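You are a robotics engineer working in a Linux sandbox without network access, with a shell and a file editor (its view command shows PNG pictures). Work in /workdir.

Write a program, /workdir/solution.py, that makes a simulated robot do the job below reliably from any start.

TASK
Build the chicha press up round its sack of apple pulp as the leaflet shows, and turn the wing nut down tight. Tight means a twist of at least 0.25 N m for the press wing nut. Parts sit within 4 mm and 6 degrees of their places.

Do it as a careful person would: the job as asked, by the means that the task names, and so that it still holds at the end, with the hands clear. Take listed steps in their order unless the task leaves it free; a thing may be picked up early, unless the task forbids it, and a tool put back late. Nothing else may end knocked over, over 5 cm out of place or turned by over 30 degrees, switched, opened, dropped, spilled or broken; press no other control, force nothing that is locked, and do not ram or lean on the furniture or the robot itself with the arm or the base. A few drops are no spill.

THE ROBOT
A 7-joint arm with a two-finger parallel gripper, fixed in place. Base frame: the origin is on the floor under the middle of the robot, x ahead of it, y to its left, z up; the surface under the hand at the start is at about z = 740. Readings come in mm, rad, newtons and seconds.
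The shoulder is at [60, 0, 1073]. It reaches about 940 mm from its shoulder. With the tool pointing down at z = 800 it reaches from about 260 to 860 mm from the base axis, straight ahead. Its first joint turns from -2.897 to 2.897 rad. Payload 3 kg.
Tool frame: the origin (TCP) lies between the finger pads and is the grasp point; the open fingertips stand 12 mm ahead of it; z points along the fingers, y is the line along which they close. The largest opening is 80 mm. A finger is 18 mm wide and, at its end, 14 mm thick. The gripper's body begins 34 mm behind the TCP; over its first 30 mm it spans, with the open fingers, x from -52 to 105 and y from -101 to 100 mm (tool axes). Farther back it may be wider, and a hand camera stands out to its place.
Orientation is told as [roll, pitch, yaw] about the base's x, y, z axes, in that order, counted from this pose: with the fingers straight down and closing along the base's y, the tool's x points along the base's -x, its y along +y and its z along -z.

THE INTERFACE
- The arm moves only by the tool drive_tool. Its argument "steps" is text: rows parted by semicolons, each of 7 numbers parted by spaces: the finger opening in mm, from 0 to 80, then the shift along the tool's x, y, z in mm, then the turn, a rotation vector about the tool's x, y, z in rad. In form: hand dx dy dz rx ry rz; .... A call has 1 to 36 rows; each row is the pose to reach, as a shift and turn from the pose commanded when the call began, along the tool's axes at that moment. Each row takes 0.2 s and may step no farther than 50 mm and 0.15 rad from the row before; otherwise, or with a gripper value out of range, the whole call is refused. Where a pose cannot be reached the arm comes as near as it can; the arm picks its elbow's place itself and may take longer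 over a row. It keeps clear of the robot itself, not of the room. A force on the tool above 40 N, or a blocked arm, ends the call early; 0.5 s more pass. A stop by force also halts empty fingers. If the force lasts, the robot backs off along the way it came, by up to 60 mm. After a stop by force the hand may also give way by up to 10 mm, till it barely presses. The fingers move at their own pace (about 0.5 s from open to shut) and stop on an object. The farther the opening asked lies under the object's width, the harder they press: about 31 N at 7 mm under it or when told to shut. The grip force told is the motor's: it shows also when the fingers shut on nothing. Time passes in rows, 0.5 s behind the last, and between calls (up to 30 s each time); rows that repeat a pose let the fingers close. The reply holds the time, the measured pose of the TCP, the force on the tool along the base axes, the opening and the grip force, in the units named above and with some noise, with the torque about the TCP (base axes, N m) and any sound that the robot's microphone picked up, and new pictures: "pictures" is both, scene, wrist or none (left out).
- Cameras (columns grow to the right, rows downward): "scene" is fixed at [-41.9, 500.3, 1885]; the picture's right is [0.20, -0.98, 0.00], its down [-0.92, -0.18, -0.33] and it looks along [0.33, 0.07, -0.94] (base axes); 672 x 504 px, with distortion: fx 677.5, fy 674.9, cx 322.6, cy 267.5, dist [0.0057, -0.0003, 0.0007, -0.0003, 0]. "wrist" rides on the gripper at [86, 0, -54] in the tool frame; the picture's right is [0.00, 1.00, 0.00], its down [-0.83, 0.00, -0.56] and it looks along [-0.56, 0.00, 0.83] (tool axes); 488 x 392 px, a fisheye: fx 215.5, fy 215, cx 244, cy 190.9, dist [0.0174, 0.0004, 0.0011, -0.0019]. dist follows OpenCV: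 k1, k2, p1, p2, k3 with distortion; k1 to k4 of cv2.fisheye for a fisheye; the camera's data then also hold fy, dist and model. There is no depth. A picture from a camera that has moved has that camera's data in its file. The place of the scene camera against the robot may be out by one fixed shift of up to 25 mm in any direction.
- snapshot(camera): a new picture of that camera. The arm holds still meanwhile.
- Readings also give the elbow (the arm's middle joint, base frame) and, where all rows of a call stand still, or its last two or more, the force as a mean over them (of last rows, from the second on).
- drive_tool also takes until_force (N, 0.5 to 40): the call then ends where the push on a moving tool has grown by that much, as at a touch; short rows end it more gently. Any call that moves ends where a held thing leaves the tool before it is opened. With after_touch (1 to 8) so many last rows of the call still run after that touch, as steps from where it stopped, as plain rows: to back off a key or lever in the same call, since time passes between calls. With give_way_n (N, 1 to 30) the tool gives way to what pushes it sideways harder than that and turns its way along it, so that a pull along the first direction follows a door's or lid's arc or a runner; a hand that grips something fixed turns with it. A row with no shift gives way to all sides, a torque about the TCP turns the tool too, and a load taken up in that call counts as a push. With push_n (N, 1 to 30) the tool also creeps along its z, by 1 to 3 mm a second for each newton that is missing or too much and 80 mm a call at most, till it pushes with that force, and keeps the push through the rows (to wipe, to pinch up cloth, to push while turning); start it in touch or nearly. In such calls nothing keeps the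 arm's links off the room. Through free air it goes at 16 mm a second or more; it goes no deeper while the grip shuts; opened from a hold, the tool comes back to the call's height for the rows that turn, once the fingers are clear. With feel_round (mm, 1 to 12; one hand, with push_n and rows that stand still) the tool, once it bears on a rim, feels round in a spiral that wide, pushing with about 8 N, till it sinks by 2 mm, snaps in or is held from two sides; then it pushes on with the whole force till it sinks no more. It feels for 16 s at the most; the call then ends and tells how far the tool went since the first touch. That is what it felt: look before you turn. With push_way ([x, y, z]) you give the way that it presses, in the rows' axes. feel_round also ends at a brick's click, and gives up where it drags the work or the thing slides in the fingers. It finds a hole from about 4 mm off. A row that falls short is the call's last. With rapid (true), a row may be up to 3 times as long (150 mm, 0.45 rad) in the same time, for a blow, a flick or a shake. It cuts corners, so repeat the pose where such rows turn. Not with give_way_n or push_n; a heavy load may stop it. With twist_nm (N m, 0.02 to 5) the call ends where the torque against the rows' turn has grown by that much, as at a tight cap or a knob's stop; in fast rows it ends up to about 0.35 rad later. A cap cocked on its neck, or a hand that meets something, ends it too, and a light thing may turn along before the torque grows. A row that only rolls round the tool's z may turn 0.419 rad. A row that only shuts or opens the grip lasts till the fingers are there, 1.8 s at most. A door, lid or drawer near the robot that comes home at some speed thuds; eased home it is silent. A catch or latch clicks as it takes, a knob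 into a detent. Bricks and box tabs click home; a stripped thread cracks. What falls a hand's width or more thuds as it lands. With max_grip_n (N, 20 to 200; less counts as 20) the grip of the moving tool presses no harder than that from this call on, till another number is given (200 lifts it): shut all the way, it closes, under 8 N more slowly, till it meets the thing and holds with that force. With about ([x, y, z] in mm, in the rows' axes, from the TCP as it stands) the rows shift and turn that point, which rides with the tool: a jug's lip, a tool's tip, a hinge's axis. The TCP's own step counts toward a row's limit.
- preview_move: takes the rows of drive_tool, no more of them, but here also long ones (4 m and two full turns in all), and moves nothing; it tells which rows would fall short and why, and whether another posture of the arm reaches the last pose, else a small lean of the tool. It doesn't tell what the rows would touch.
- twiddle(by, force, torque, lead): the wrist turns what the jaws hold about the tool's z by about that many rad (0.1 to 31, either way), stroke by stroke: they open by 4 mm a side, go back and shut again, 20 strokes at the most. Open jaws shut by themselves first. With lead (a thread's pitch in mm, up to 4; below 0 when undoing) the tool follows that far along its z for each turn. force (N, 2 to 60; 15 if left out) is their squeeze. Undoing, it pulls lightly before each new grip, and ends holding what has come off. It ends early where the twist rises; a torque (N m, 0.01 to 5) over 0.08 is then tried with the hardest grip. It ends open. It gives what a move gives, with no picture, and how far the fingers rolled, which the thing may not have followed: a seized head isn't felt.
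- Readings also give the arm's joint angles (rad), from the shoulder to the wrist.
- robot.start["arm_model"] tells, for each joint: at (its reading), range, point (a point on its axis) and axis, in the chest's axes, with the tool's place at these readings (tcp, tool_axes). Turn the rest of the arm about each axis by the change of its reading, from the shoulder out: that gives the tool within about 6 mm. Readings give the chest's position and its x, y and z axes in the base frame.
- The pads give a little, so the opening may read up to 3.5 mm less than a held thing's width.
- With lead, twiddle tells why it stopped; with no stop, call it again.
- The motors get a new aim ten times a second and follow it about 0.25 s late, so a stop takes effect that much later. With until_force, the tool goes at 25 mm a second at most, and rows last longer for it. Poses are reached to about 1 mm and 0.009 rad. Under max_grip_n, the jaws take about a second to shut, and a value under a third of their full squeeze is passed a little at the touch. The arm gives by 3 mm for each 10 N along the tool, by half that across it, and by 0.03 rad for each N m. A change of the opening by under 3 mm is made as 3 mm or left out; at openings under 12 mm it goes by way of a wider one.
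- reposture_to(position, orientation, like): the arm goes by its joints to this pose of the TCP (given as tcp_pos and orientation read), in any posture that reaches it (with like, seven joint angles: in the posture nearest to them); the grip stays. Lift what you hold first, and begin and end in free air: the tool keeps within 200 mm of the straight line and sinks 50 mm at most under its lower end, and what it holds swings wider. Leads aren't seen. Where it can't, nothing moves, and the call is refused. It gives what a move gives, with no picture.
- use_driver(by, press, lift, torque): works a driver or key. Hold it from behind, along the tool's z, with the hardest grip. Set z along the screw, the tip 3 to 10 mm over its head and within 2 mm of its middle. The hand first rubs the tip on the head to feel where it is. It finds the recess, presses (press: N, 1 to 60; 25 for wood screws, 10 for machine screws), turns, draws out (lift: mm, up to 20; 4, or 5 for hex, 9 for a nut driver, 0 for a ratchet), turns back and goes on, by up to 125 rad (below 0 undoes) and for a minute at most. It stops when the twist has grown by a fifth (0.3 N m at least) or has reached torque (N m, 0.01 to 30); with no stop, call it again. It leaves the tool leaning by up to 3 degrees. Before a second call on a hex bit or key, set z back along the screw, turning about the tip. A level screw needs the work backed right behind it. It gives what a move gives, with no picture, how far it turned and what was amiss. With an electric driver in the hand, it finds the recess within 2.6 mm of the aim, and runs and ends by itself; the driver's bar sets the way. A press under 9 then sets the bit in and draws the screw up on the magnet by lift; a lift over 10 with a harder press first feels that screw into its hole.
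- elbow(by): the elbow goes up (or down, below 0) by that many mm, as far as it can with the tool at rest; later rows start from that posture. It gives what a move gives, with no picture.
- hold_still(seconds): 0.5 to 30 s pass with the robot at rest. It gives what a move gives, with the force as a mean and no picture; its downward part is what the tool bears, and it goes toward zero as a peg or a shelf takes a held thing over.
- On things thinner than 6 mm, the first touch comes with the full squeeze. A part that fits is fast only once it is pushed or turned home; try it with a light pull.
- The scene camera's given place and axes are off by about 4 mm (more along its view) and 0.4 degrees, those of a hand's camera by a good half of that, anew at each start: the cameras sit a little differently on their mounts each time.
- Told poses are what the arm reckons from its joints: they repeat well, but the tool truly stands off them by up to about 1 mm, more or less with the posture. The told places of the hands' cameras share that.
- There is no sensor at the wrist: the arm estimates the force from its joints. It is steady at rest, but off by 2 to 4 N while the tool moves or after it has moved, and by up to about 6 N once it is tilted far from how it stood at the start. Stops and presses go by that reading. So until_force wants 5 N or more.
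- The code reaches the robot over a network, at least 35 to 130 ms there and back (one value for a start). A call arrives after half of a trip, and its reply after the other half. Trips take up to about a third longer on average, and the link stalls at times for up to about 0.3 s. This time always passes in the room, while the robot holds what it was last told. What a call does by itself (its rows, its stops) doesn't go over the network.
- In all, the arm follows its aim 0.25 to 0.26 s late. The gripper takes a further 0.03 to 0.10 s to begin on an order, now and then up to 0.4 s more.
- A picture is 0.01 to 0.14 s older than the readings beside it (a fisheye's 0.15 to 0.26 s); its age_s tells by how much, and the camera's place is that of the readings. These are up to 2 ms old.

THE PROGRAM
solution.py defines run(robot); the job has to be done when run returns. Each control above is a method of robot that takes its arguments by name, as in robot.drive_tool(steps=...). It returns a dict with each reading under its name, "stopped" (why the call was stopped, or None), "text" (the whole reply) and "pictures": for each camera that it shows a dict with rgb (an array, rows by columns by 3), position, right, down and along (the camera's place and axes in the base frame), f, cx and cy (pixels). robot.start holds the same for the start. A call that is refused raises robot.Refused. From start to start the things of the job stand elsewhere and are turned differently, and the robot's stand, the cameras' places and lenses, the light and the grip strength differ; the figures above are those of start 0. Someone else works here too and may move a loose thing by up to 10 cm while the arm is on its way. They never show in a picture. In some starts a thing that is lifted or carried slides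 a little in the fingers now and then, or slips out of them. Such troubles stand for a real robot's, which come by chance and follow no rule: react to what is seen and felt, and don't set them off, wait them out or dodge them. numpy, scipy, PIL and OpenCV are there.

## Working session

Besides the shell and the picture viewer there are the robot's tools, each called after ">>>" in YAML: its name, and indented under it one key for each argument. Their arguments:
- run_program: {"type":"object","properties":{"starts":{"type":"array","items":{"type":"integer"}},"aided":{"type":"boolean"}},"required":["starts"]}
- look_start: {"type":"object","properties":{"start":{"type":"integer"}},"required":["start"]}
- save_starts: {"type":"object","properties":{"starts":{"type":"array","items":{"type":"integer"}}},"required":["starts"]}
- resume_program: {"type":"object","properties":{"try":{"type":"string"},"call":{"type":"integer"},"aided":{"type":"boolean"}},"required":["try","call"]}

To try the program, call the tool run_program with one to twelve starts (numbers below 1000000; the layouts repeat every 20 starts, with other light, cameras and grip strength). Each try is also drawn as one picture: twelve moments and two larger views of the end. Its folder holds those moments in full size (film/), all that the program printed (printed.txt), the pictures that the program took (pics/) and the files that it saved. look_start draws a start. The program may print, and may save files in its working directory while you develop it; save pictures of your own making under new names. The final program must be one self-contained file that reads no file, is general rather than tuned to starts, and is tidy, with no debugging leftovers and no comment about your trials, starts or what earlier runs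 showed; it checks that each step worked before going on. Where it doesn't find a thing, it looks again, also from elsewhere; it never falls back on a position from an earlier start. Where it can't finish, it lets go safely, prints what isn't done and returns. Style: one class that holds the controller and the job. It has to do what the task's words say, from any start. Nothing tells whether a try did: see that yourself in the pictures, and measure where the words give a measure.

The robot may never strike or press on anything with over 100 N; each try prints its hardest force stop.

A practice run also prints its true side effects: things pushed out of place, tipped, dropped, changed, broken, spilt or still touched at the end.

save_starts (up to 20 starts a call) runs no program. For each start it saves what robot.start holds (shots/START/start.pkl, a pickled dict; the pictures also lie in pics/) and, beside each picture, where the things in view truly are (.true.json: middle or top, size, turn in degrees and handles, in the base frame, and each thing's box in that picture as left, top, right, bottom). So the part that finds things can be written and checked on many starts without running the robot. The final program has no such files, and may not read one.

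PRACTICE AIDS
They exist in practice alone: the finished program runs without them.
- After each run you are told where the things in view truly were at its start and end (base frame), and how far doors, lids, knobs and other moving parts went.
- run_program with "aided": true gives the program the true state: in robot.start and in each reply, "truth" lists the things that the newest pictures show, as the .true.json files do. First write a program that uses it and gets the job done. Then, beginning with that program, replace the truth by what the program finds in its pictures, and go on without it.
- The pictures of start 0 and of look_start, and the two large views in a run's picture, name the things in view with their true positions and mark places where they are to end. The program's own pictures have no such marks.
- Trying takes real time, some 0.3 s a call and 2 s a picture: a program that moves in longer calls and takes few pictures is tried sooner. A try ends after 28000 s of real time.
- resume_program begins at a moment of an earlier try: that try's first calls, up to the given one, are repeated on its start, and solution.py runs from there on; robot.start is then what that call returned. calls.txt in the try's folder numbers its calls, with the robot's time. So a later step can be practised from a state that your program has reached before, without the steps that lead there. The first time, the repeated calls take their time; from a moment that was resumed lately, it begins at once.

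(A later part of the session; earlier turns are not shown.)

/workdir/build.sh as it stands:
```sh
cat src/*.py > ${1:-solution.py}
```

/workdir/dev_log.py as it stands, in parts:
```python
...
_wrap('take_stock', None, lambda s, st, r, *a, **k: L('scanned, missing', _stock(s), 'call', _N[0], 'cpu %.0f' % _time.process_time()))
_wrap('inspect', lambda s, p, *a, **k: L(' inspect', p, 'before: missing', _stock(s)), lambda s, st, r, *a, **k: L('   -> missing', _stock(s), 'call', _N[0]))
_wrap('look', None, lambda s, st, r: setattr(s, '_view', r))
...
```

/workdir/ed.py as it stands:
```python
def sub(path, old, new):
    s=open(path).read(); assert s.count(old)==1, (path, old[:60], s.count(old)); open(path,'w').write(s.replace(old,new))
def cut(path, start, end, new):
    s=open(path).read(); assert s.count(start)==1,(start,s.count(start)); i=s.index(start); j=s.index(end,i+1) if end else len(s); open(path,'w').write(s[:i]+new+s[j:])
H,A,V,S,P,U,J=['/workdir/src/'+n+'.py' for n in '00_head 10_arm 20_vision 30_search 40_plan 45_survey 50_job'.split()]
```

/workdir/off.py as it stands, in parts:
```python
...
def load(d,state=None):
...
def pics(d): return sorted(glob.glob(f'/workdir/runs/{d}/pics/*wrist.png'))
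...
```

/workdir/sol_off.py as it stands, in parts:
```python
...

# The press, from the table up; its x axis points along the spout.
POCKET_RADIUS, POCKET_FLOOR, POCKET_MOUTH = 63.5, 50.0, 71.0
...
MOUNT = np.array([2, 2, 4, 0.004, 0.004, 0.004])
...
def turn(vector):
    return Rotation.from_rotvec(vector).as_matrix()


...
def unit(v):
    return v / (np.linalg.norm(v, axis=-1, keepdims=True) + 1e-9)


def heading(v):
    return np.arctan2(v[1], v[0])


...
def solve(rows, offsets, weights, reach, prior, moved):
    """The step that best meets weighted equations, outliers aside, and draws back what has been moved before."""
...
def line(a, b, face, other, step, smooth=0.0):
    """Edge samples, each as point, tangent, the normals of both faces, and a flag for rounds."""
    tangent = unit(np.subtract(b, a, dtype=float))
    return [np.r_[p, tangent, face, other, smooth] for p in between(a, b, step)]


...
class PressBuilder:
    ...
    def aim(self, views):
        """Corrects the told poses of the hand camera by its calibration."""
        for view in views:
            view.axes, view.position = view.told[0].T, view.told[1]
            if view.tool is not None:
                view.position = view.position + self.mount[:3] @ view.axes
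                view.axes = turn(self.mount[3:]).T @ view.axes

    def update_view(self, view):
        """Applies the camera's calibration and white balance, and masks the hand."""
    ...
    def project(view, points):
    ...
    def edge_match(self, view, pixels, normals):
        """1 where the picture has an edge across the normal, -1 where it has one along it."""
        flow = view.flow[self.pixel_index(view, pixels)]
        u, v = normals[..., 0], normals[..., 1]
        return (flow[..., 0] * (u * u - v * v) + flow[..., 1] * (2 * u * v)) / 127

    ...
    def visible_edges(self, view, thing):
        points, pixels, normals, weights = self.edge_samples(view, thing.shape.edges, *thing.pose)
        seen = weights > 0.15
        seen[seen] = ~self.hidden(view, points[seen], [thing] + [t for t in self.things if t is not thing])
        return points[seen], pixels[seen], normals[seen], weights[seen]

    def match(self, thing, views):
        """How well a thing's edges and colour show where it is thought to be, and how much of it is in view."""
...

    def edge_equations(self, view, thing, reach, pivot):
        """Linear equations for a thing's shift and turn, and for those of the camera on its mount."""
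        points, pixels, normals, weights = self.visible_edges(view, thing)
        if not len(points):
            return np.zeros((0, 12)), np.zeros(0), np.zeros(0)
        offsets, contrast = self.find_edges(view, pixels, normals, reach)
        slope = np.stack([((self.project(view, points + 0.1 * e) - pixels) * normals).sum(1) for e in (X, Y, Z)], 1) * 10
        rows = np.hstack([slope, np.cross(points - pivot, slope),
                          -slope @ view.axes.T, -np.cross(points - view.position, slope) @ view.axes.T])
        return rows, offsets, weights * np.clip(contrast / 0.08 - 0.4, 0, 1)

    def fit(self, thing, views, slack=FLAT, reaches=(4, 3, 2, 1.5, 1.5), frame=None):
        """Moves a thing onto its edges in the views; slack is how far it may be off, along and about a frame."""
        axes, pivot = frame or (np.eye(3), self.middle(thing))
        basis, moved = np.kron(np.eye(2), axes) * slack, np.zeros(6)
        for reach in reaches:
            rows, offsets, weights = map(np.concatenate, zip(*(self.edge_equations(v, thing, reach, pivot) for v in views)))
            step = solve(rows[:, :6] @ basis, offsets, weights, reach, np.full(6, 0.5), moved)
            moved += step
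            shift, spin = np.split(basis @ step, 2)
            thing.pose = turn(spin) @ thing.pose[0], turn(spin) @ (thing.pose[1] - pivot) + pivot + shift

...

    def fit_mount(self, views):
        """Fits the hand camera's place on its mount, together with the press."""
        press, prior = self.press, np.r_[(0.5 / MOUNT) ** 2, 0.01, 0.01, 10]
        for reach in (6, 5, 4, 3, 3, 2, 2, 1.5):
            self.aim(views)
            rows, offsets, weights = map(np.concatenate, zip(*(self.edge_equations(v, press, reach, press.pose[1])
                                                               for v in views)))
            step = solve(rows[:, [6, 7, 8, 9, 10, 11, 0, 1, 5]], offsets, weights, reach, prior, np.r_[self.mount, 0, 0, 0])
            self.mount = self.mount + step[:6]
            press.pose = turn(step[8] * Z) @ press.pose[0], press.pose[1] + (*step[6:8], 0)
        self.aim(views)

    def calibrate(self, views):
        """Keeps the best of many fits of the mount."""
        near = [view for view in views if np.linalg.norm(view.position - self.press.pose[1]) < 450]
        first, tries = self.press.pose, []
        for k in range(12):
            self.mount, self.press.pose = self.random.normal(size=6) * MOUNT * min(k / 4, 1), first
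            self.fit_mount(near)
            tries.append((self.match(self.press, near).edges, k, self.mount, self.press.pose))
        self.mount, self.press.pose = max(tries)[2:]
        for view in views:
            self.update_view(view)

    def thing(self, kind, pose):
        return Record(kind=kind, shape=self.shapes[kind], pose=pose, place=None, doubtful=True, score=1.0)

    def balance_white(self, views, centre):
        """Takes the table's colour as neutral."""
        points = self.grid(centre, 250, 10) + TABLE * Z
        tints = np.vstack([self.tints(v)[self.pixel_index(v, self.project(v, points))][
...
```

```bash
cd /workdir; export OMP_NUM_THREADS=1 OPENBLAS_NUM_THREADS=1; python - <<'E'
from ed import *
sub(H,'''# The press, from the table up''','''# The ends of the edges that the hand camera sees on a finger, in the tool's axes from the pad's face.
FINGER_EDGES = [((6.7, 9.5, 9.3), (6.8, 0, 9)), ((6.8, 10.1, 8.3), (7.4, 10, -4.8)), ((6, 9.1, -6.4), (-7, 8.2, -7.3)),
                ((-8, 6.9, -7.7), (-8.2, 0, -7.5)), ((7.2, 15, 7.9), (7.2, 15.2, -5)),
                ((7.4, 16.3, -7), (8.6, 26.1, -23.4)), ((-8.4, 8, -9.3), (-9.9, 13.7, -18.1))]

# The press, from the table up''')
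sub(V,'''    def edge_equations(self, view, thing, reach, pivot):
        """Linear equations for a thing's shift and turn, and for those of the camera on its mount."""
        points, pixels, normals, weights = self.visible_edges(view, thing)
''','''    def finger_edges(self, view):
        edges = np.array([edge for a, b in FINGER_EDGES for edge in line(a, b, X, X, 2)])
        ends = np.array([edges[:, :3], edges[:, :3] + edges[:, 3:6]]) + view.opening / 2 * Y
        points, ahead = np.hstack([ends, ends * (1, -1, 1)]) @ view.tool[0].T + view.tool[1]
        pixels = self.project(view, points)
        return points, pixels, unit(self.project(view, ahead) - pixels)[:, ::-1] * [-1, 1], np.full(len(points), 0.5)

    def edge_equations(self, view, samples, reach, pivot):
        """Linear equations for a thing's shift and turn, and for those of the camera on its mount."""
        points, pixels, normals, weights = samples
''')
sub(V,'''            rows, offsets, weights = map(np.concatenate, zip(*(self.edge_equations(v, thing, reach, pivot) for v in views)))
''','''            equations = [self.edge_equations(view, self.visible_edges(view, thing), reach, pivot) for view in views]
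            rows, offsets, weights = map(np.concatenate, zip(*equations))
''')
cut(V,'    def fit_mount','    def thing(','''    def fit_mount(self, views):
        """Fits the hand camera's place on its mount to the fingers and the press; tells how well both then match."""
        press, prior = self.press, np.r_[0.01, 0.01, 10, (0.5 / MOUNT) ** 2]
        for reach in (8, 6, 5, 4, 3, 3, 2, 2, 1.5):
            self.aim(views)
            equations = []
            for view in views:
                rows, offsets, weights = self.edge_equations(view, self.finger_edges(view), reach, press.pose[1])
                equations += [(rows * (np.arange(12) > 5), offsets, weights),
                              self.edge_equations(view, self.visible_edges(view, press), reach, press.pose[1])]
            rows, offsets, weights = map(np.concatenate, zip(*equations))
            step = solve(np.delete(rows, [2, 3, 4], 1), offsets, weights, reach, prior, np.r_[0, 0, 0, self.mount])
            press.pose = turn(step[2] * Z) @ press.pose[0], press.pose[1] + (*step[:2], 0)
            self.mount = self.mount + step[3:]
        self.aim(views)
        fingers = np.mean([self.edge_match(view, *self.finger_edges(view)[1:3]) for view in views])
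        return fingers + self.match(press, views).edges

    def calibrate(self, views):
        """Keeps the best of many fits of the mount."""
        near = [view for view in views if np.linalg.norm(view.position - self.press.pose[1]) < 450]
        first, tries = self.press.pose, []
        for k in range(12):
            self.mount, self.press.pose = self.random.normal(size=6) * MOUNT * min(k / 4, 1), first
            tries.append((self.fit_mount(near), k, self.mount, self.press.pose))
        self.mount, self.press.pose = max(tries)[2:]
        for view in views:
            self.update_view(view)

''')
E
cat > t31.py <<'E'
from off import *
import sys
for d in sys.argv[1:]:
    b=load(d,0); P=pics(d); pr=b.press; first=pr.pose; b.things=[pr]
    ref=pickle.load(open(f'v/mount_{d}.pkl','rb')) if os.path.exists(f'v/mount_{d}.pkl') else 0*b.mount
    V=[view(b,f) for f in P[1:17]]; near=[v for v in V if np.linalg.norm(v.position-pr.pose[1])<450]
    res=[]
    for k in range(12):
        b.mount=b.random.normal(size=6)*MOUNT*min(k/4,1); pr.pose=first
        res.append((b.fit_mount(near),k,b.mount,pr.pose))
    s,k,m,p=max(res); good=[r for r in res if np.linalg.norm(r[2][:3]-m[:3])<.5]
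    print(d,'%.2f'%s,len(good),'next %.2f'%max([r[0] for r in res if np.linalg.norm(r[2][:3]-m[:3])>=.5]+[0]),(m-ref)[:3],np.degrees((m-ref)[3:]),p[1][:2],'%.2f'%np.degrees(heading(p[0][:,0])),flush=True)
E
bash build.sh sol_off.py; export NOBUILD=1; python t31.py 024_start{40,44,45,46,47,48,50,51} 023_start68 > o1.txt 2>&1 & python t31.py 022_start{49,53,54,56} 023_start{63,70,65} 017_start{1,17} > o2.txt 2>&1; wait; cat o1.txt o2.txt
```

```text
024_start40 1.63 12 next 0.00 [-0.61 -0.04 -0.15] [-0.11  0.19 -0.17] [326.31 496.57] -134.88
024_start44 1.62 9 next 1.61 [-0.12  0.47  0.  ] [0.06 0.03 0.01] [530.83 319.38] -179.96
024_start45 1.61 12 next 0.00 [-0.82  0.54 -0.03] [ 0.06  0.18 -0.05] [396.02 424.45] -134.95
024_start46 1.64 9 next 1.32 [-0.24  0.09  0.53] [ 0.03  0.1  -0.08] [580.07 270.17] -179.77
024_start47 1.65 11 next 1.20 [-0.31  0.45  0.44] [0.08 0.08 0.03] [479.53 269.99] 179.99
024_start48 1.65 9 next 1.44 [-0.49  0.22  0.3 ] [0.05 0.11 0.  ] [395.75 494.68] -134.93
024_start50 1.64 7 next 1.61 [-0.16  0.13  0.36] [ 0.    0.03 -0.  ] [480.17 269.36] -179.99
024_start51 1.65 12 next 0.00 [-0.3   0.46  0.32] [ 0.06  0.06 -0.  ] [ 563.96 -254.04] 135.09
023_start68 1.63 6 next 1.35 [ 2.49  3.32 -2.04] [0.05 0.04 0.03] [395.63 494.19] -135.13
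022_start49 1.62 6 next 1.34 [-0.41  1.09  0.45] [ 0.22  0.19 -0.08] [ 320.75 -529.47] 90.07
022_start53 1.61 11 next 1.14 [0.03 0.29 0.14] [ 0.04  0.01 -0.02] [529.87 -30.85] 179.97
022_start54 1.61 9 next 1.60 [ 0.06 -0.21  0.12] [-0.04 -0.01  0.01] [538.04 354.16] -134.94
022_start56 1.64 11 next 1.60 [ 0.35 -0.    0.45] [ 0.01 -0.04 -0.02] [429.56 269.38] -179.92
023_start63 1.64 12 next 0.00 [-0.46 -0.04 -0.28] [-0.08  0.13 -0.08] [480.04 220.64] -179.88
023_start70 1.60 12 next 0.00 [-0.26 -0.39 -0.81] [-0.19  0.02  0.  ] [480.85 270.72] -179.95
023_start65 1.64 12 next 0.00 [-2.82  0.1  -2.85] [-0.28  0.23  0.01] [394.93 424.51] -134.97
017_start1 1.67 9 next 1.31 [-0.77  0.77  0.4 ] [ 0.11  0.19 -0.07] [579.8  219.97] -179.91
017_start17 1.65 12 next 0.00 [-1.84  2.18 -7.06] [ 0.15  0.04 -0.17] [580.08 220.3 ] -179.89
```

```bash
cd /workdir; grep -v "posture\|held at\|rested" runs/024_start48/log.txt | sed 's/before: missing/bm/; s/array//g; s/stopped in row/row/; s/the force on the tool changed by as much as was aske//' | awk '/PICK/{buf=""} {buf=buf"\n"substr($0,1,210)} /RECOVER/{print buf; buf=""; n=5; next} n>0{print substr($0,1,210); n--; buf=""}' | head -90
```

```text
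PICK stave [322.7 803.6 797.5]  cost 7.1 w32 open 45 tilt 30/30 drop 11 call 175 t 370.1 cpu 65
   track [ 0.5 -1.4  0. ] [ 0.  -0.   0.6] rate 0.84  true [('stave', ([-0.2,  1.7, -0.5]), 16.0, 0)]
   track [-0.2  0.8  0. ] [ 0. -0.  3.] rate 0.85  true [('stave', ([ 0. ,  0.9, -0.5]), 16.0, 0)]
   hold [-0.5  0.2 -0.8] [ 0.7 -0.8 -0.1] rate 0.86 call 183  true [('stave', ([ 0.1, -0.2, -1.1]), 18.0, 1)]
   hold [-0.2 -0.   0.2] [0.2 0.2 0.3] rate 0.93 call 185  true [('stave', ([-0.1,  0.2, -1.1]), -46.0, 1)]
   hold [-0.1  0.   0. ] [0.1 0.3 0.3] rate 0.84 call 187  true [('stave', ([ 0.2,  0.2, -1.2]), -46.0, 1)]
   open 37 at [347.2 445.6 917.5] F [2.0, 1.0, 2.1] call 188
   put True call 190  true [('stave', ([ 0.1,  0.2, -0.5]), -45.0, 0)]
   seat fit stave False [0.2 0.  0.6] [-0.4  0.4  0.3] edges 0.00 
   seat fit stave False [2.1 1.  2.2] [0.1 1.9 0.6] edges 0.38 
   seat fit stave True [-0.3 -0.8  0. ] [-0.5  0.7 -0.1] edges 0.71 
   examine stave score 0.15 misfit 3.11 known False seated False 199
   examine stave score 0.66 misfit 1.13 known True seated False 199
  !! check_seats a stave does not sit in its place | call 199
  !! check_seats a stave does not sit in its place | call 199
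RECOVER held False 80.0 at [393.8 491.5 995.2] call 199
   examine stave score 0.68 misfit 1.06 known False seated False 208
 inspect [393.8 491.5 770. ] bm stave:1 | low [('stave', 0.66, ([343., 526., 849.]))]
   -> missing  | low [('stave', 0.69, ([342., 526., 848.])), ('stave', 0.48, ([211., 631., 792.]))] call 216
   UNKNOWN stave (([322., 506., 855.]), 'press frame', ([ 44.1, -60.2, 115. ]), 94.0, 31)
PICK stave [342.3 525.8 848.3]  cost 10.1 w11 open 24 tilt 34/30 drop 9 call 216 t 458.5 cpu 85

PICK stave [210.7 630.9 791.6]  cost 7.6 w32 open 45 tilt 32/30 drop 11 call 292 t 618.1 cpu 103
  !! track the stave is not where it was | call 294
  !! pick the stave is not where it was | call 294
RECOVER held False 45.4 at [190.4 581.8 907. ] call 294
 inspect [190.4 581.8 770. ] bm stave:1 | low []
   -> missing  | low [('stave', 0.76, ([258., 474., 753.]))] call 304
PICK stave [258.3 474.3 753.4] park cost 3.6 w32 open 45 tilt 6/0 drop 0 call 306 t 657.2 cpu 110
   track [-0.6 -2.2 -0.5] [ 2.1 -0.7  0.1] rate 0.84  true [('stave', ([-0.6,  0.9, -1.9]), -26.0, 84)]
   track [-0.7 -0.1 -0.4] [0.2 1.7 0.5] rate 0.86  true [('stave', ([ 0.1,  1. , -1.5]), -26.0, 84)]

     call 311 drive_tool row 6:  [] F [-1.6, -0.6, 0.2]
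  !! pick the fingers met something on their way to the stave | call 311
RECOVER held False 45.0 at [234.6 425.  762.9] call 311
 inspect [234.6 425.  770. ] bm  | low [('stave', 0.76, ([257., 472., 752.]))]
   -> missing  | low [('stave', 0.86, ([257., 473., 754.]))] call 320
PICK stave [257.4 472.8 753.9] park cost 5.1 w32 open 45 tilt 6/0 drop 0 call 320 t 687.8 cpu 115
   track [ 0.2  0.5 -0.2] [-1.7  0.6  0. ] rate 0.81  true [('stave', ([-0.6, -0.3, -2.7]), -26.0, 84)]
   track [ 0.   0.4 -0.3] [ 0.6 -0.4 -0. ] rate 0.79  true [('stave', ([-0.6, -0.7, -2.4]), -26.0, 84)]

PICK stave [375.8 274.7 797.5]  cost 5.1 w32 open 45 tilt 8/8 drop 13 call 353 t 752.5 cpu 123
  !! track the stave is not where it was | call 355
  !! pick the stave is not where it was | call 355
RECOVER held False 45.4 at [376.6 273.7 936.4] call 355
 inspect [376.6 273.7 770. ] bm stave:1 | low []
   -> missing  | low [] call 364
PICK stave [322.  311.9 745.5]  cost 14.4 w32 open 45 tilt 45/45 drop 15 call 364 t 781.4 cpu 125
   track [ 0.7 -0.1  0. ] [ 0.  0. -0.] rate 0.89  true [('stave', ([ 0.3,  0.3, -0.5]), -125.0, 90)]
   track [0.2 0.1 0. ] [ 0.  0. -0.] rate 0.85  true [('stave', ([ 0.1,  0.1, -0.5]), -125.0, 90)]

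PICK plate [570.5 110.9 755.5]  cost 4.4 w18 open 31 tilt 4/4 drop 0 call 420 t 893.4 cpu 138
   track [1.  0.9 0. ] [-0. -0.  0.] rate 0.76  true [('plate', ([-0.6, -0.8, -0.5]), -55.0, 0)]
  !! track the plate is not where it was | call 425
  !! pick the plate is not where it was | call 425
RECOVER held False 31.4 at [573.  112.7 803.9] call 425
 inspect [573.  112.7 770. ] bm plate:1 | low []
   -> missing  | low [] call 435
PICK plate [617.5  32.2 755.5]  cost 4.4 w18 open 31 tilt 4/4 drop 0 call 435 t 930.4 cpu 141
   track [0.6 0.8 0. ] [-0.  -0.  -0.3] rate 0.76  true [('plate', ([-0.2, -0.8, -0.5]), -55.0, 0)]
   track [0.2 0.1 0. ] [0.  0.  0.1] rate 0.74  true [('plate', ([-0.3, -1. , -0.5]), -55.0, 0)]

PICK washer [300.4 395.8 746. ]  cost 5.5 w56 open 69 tilt 20/20 drop 0 call 489 t 1027.6 cpu 149
   track [0.9 1.1 0. ] [-0.  -0.   0.3] rate 0.36  true [('asher', ([-0.2,  0.1, -0. ]), -82.0, 0)]
   track [0.5 0.6 0. ] [-0.  -0.   0.7] rate 0.46  true [('asher', ([-0.8, -0.4, -0. ]), -82.0, 0)]
     call 496 drive_tool row 4: the held thing left the tool; the commanded pose is  [] F [0.4, -2.2, 0.4]
  !! pick the washer did not get through (row 4: the held thing left the tool; the commanded pose is now the measured one) | call 496
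RECOVER held True 24.2 at [297.8 396.2 807.3] call 496
     call 497 drive_tool row 3: the force on the tool passed its limit at 40 N (the  [] F [0.3, 2.2, -5.8]
   examine washer score 0.00 misfit 0.62 known False seated False 505
 inspect [297.8 396.2 770. ] bm washer:1 | low []
   -> missing  | low [] call 515
PICK washer [299.3 372.5 746. ]  cost 1.2 w56 open 69 tilt 10/10 drop 0 call 515 t 1090.0 cpu 158
```

```bash
cd /workdir && ls && wc -l src/*.py
```

```text
base.pkl
build.sh
cam.py
col.py
dev_a.py
dev_b.py
dev_c.py
dev_d1.py
dev_drop.py
dev_log.py
dev_nut.py
dev_survey.py
dev_truth.py
ed.py
explib.py
log.txt
m1.py
m2.py
m3.py
meas.py
o1.txt
o2.txt
off.py
old_survey_solution.py
ortho.py
pics
runs
shots
sol_off.py
solution.py
src
src_bak1
src_bak2
start0
t1.py
t10.py
t11.py
t12.py
t13.py
t14.py
t15.py
t16.py
t17.py
t18.py
t19.py
t2.py
t20.py
t21.py
t22.py
t23.py
t24.py
t25.py
t26.py
t27.py
t3.py
t30.py
t31.py
t32.py
t33.py
t34.py
t35.py
t4.py
t5.py
t6.py
t7.py
t8.py
t9.py
v
  334 src/00_head.py
  206 src/10_arm.py
  284 src/20_vision.py
  197 src/30_search.py
  260 src/40_plan.py
  137 src/45_survey.py
  385 src/50_job.py
 1803 total
```

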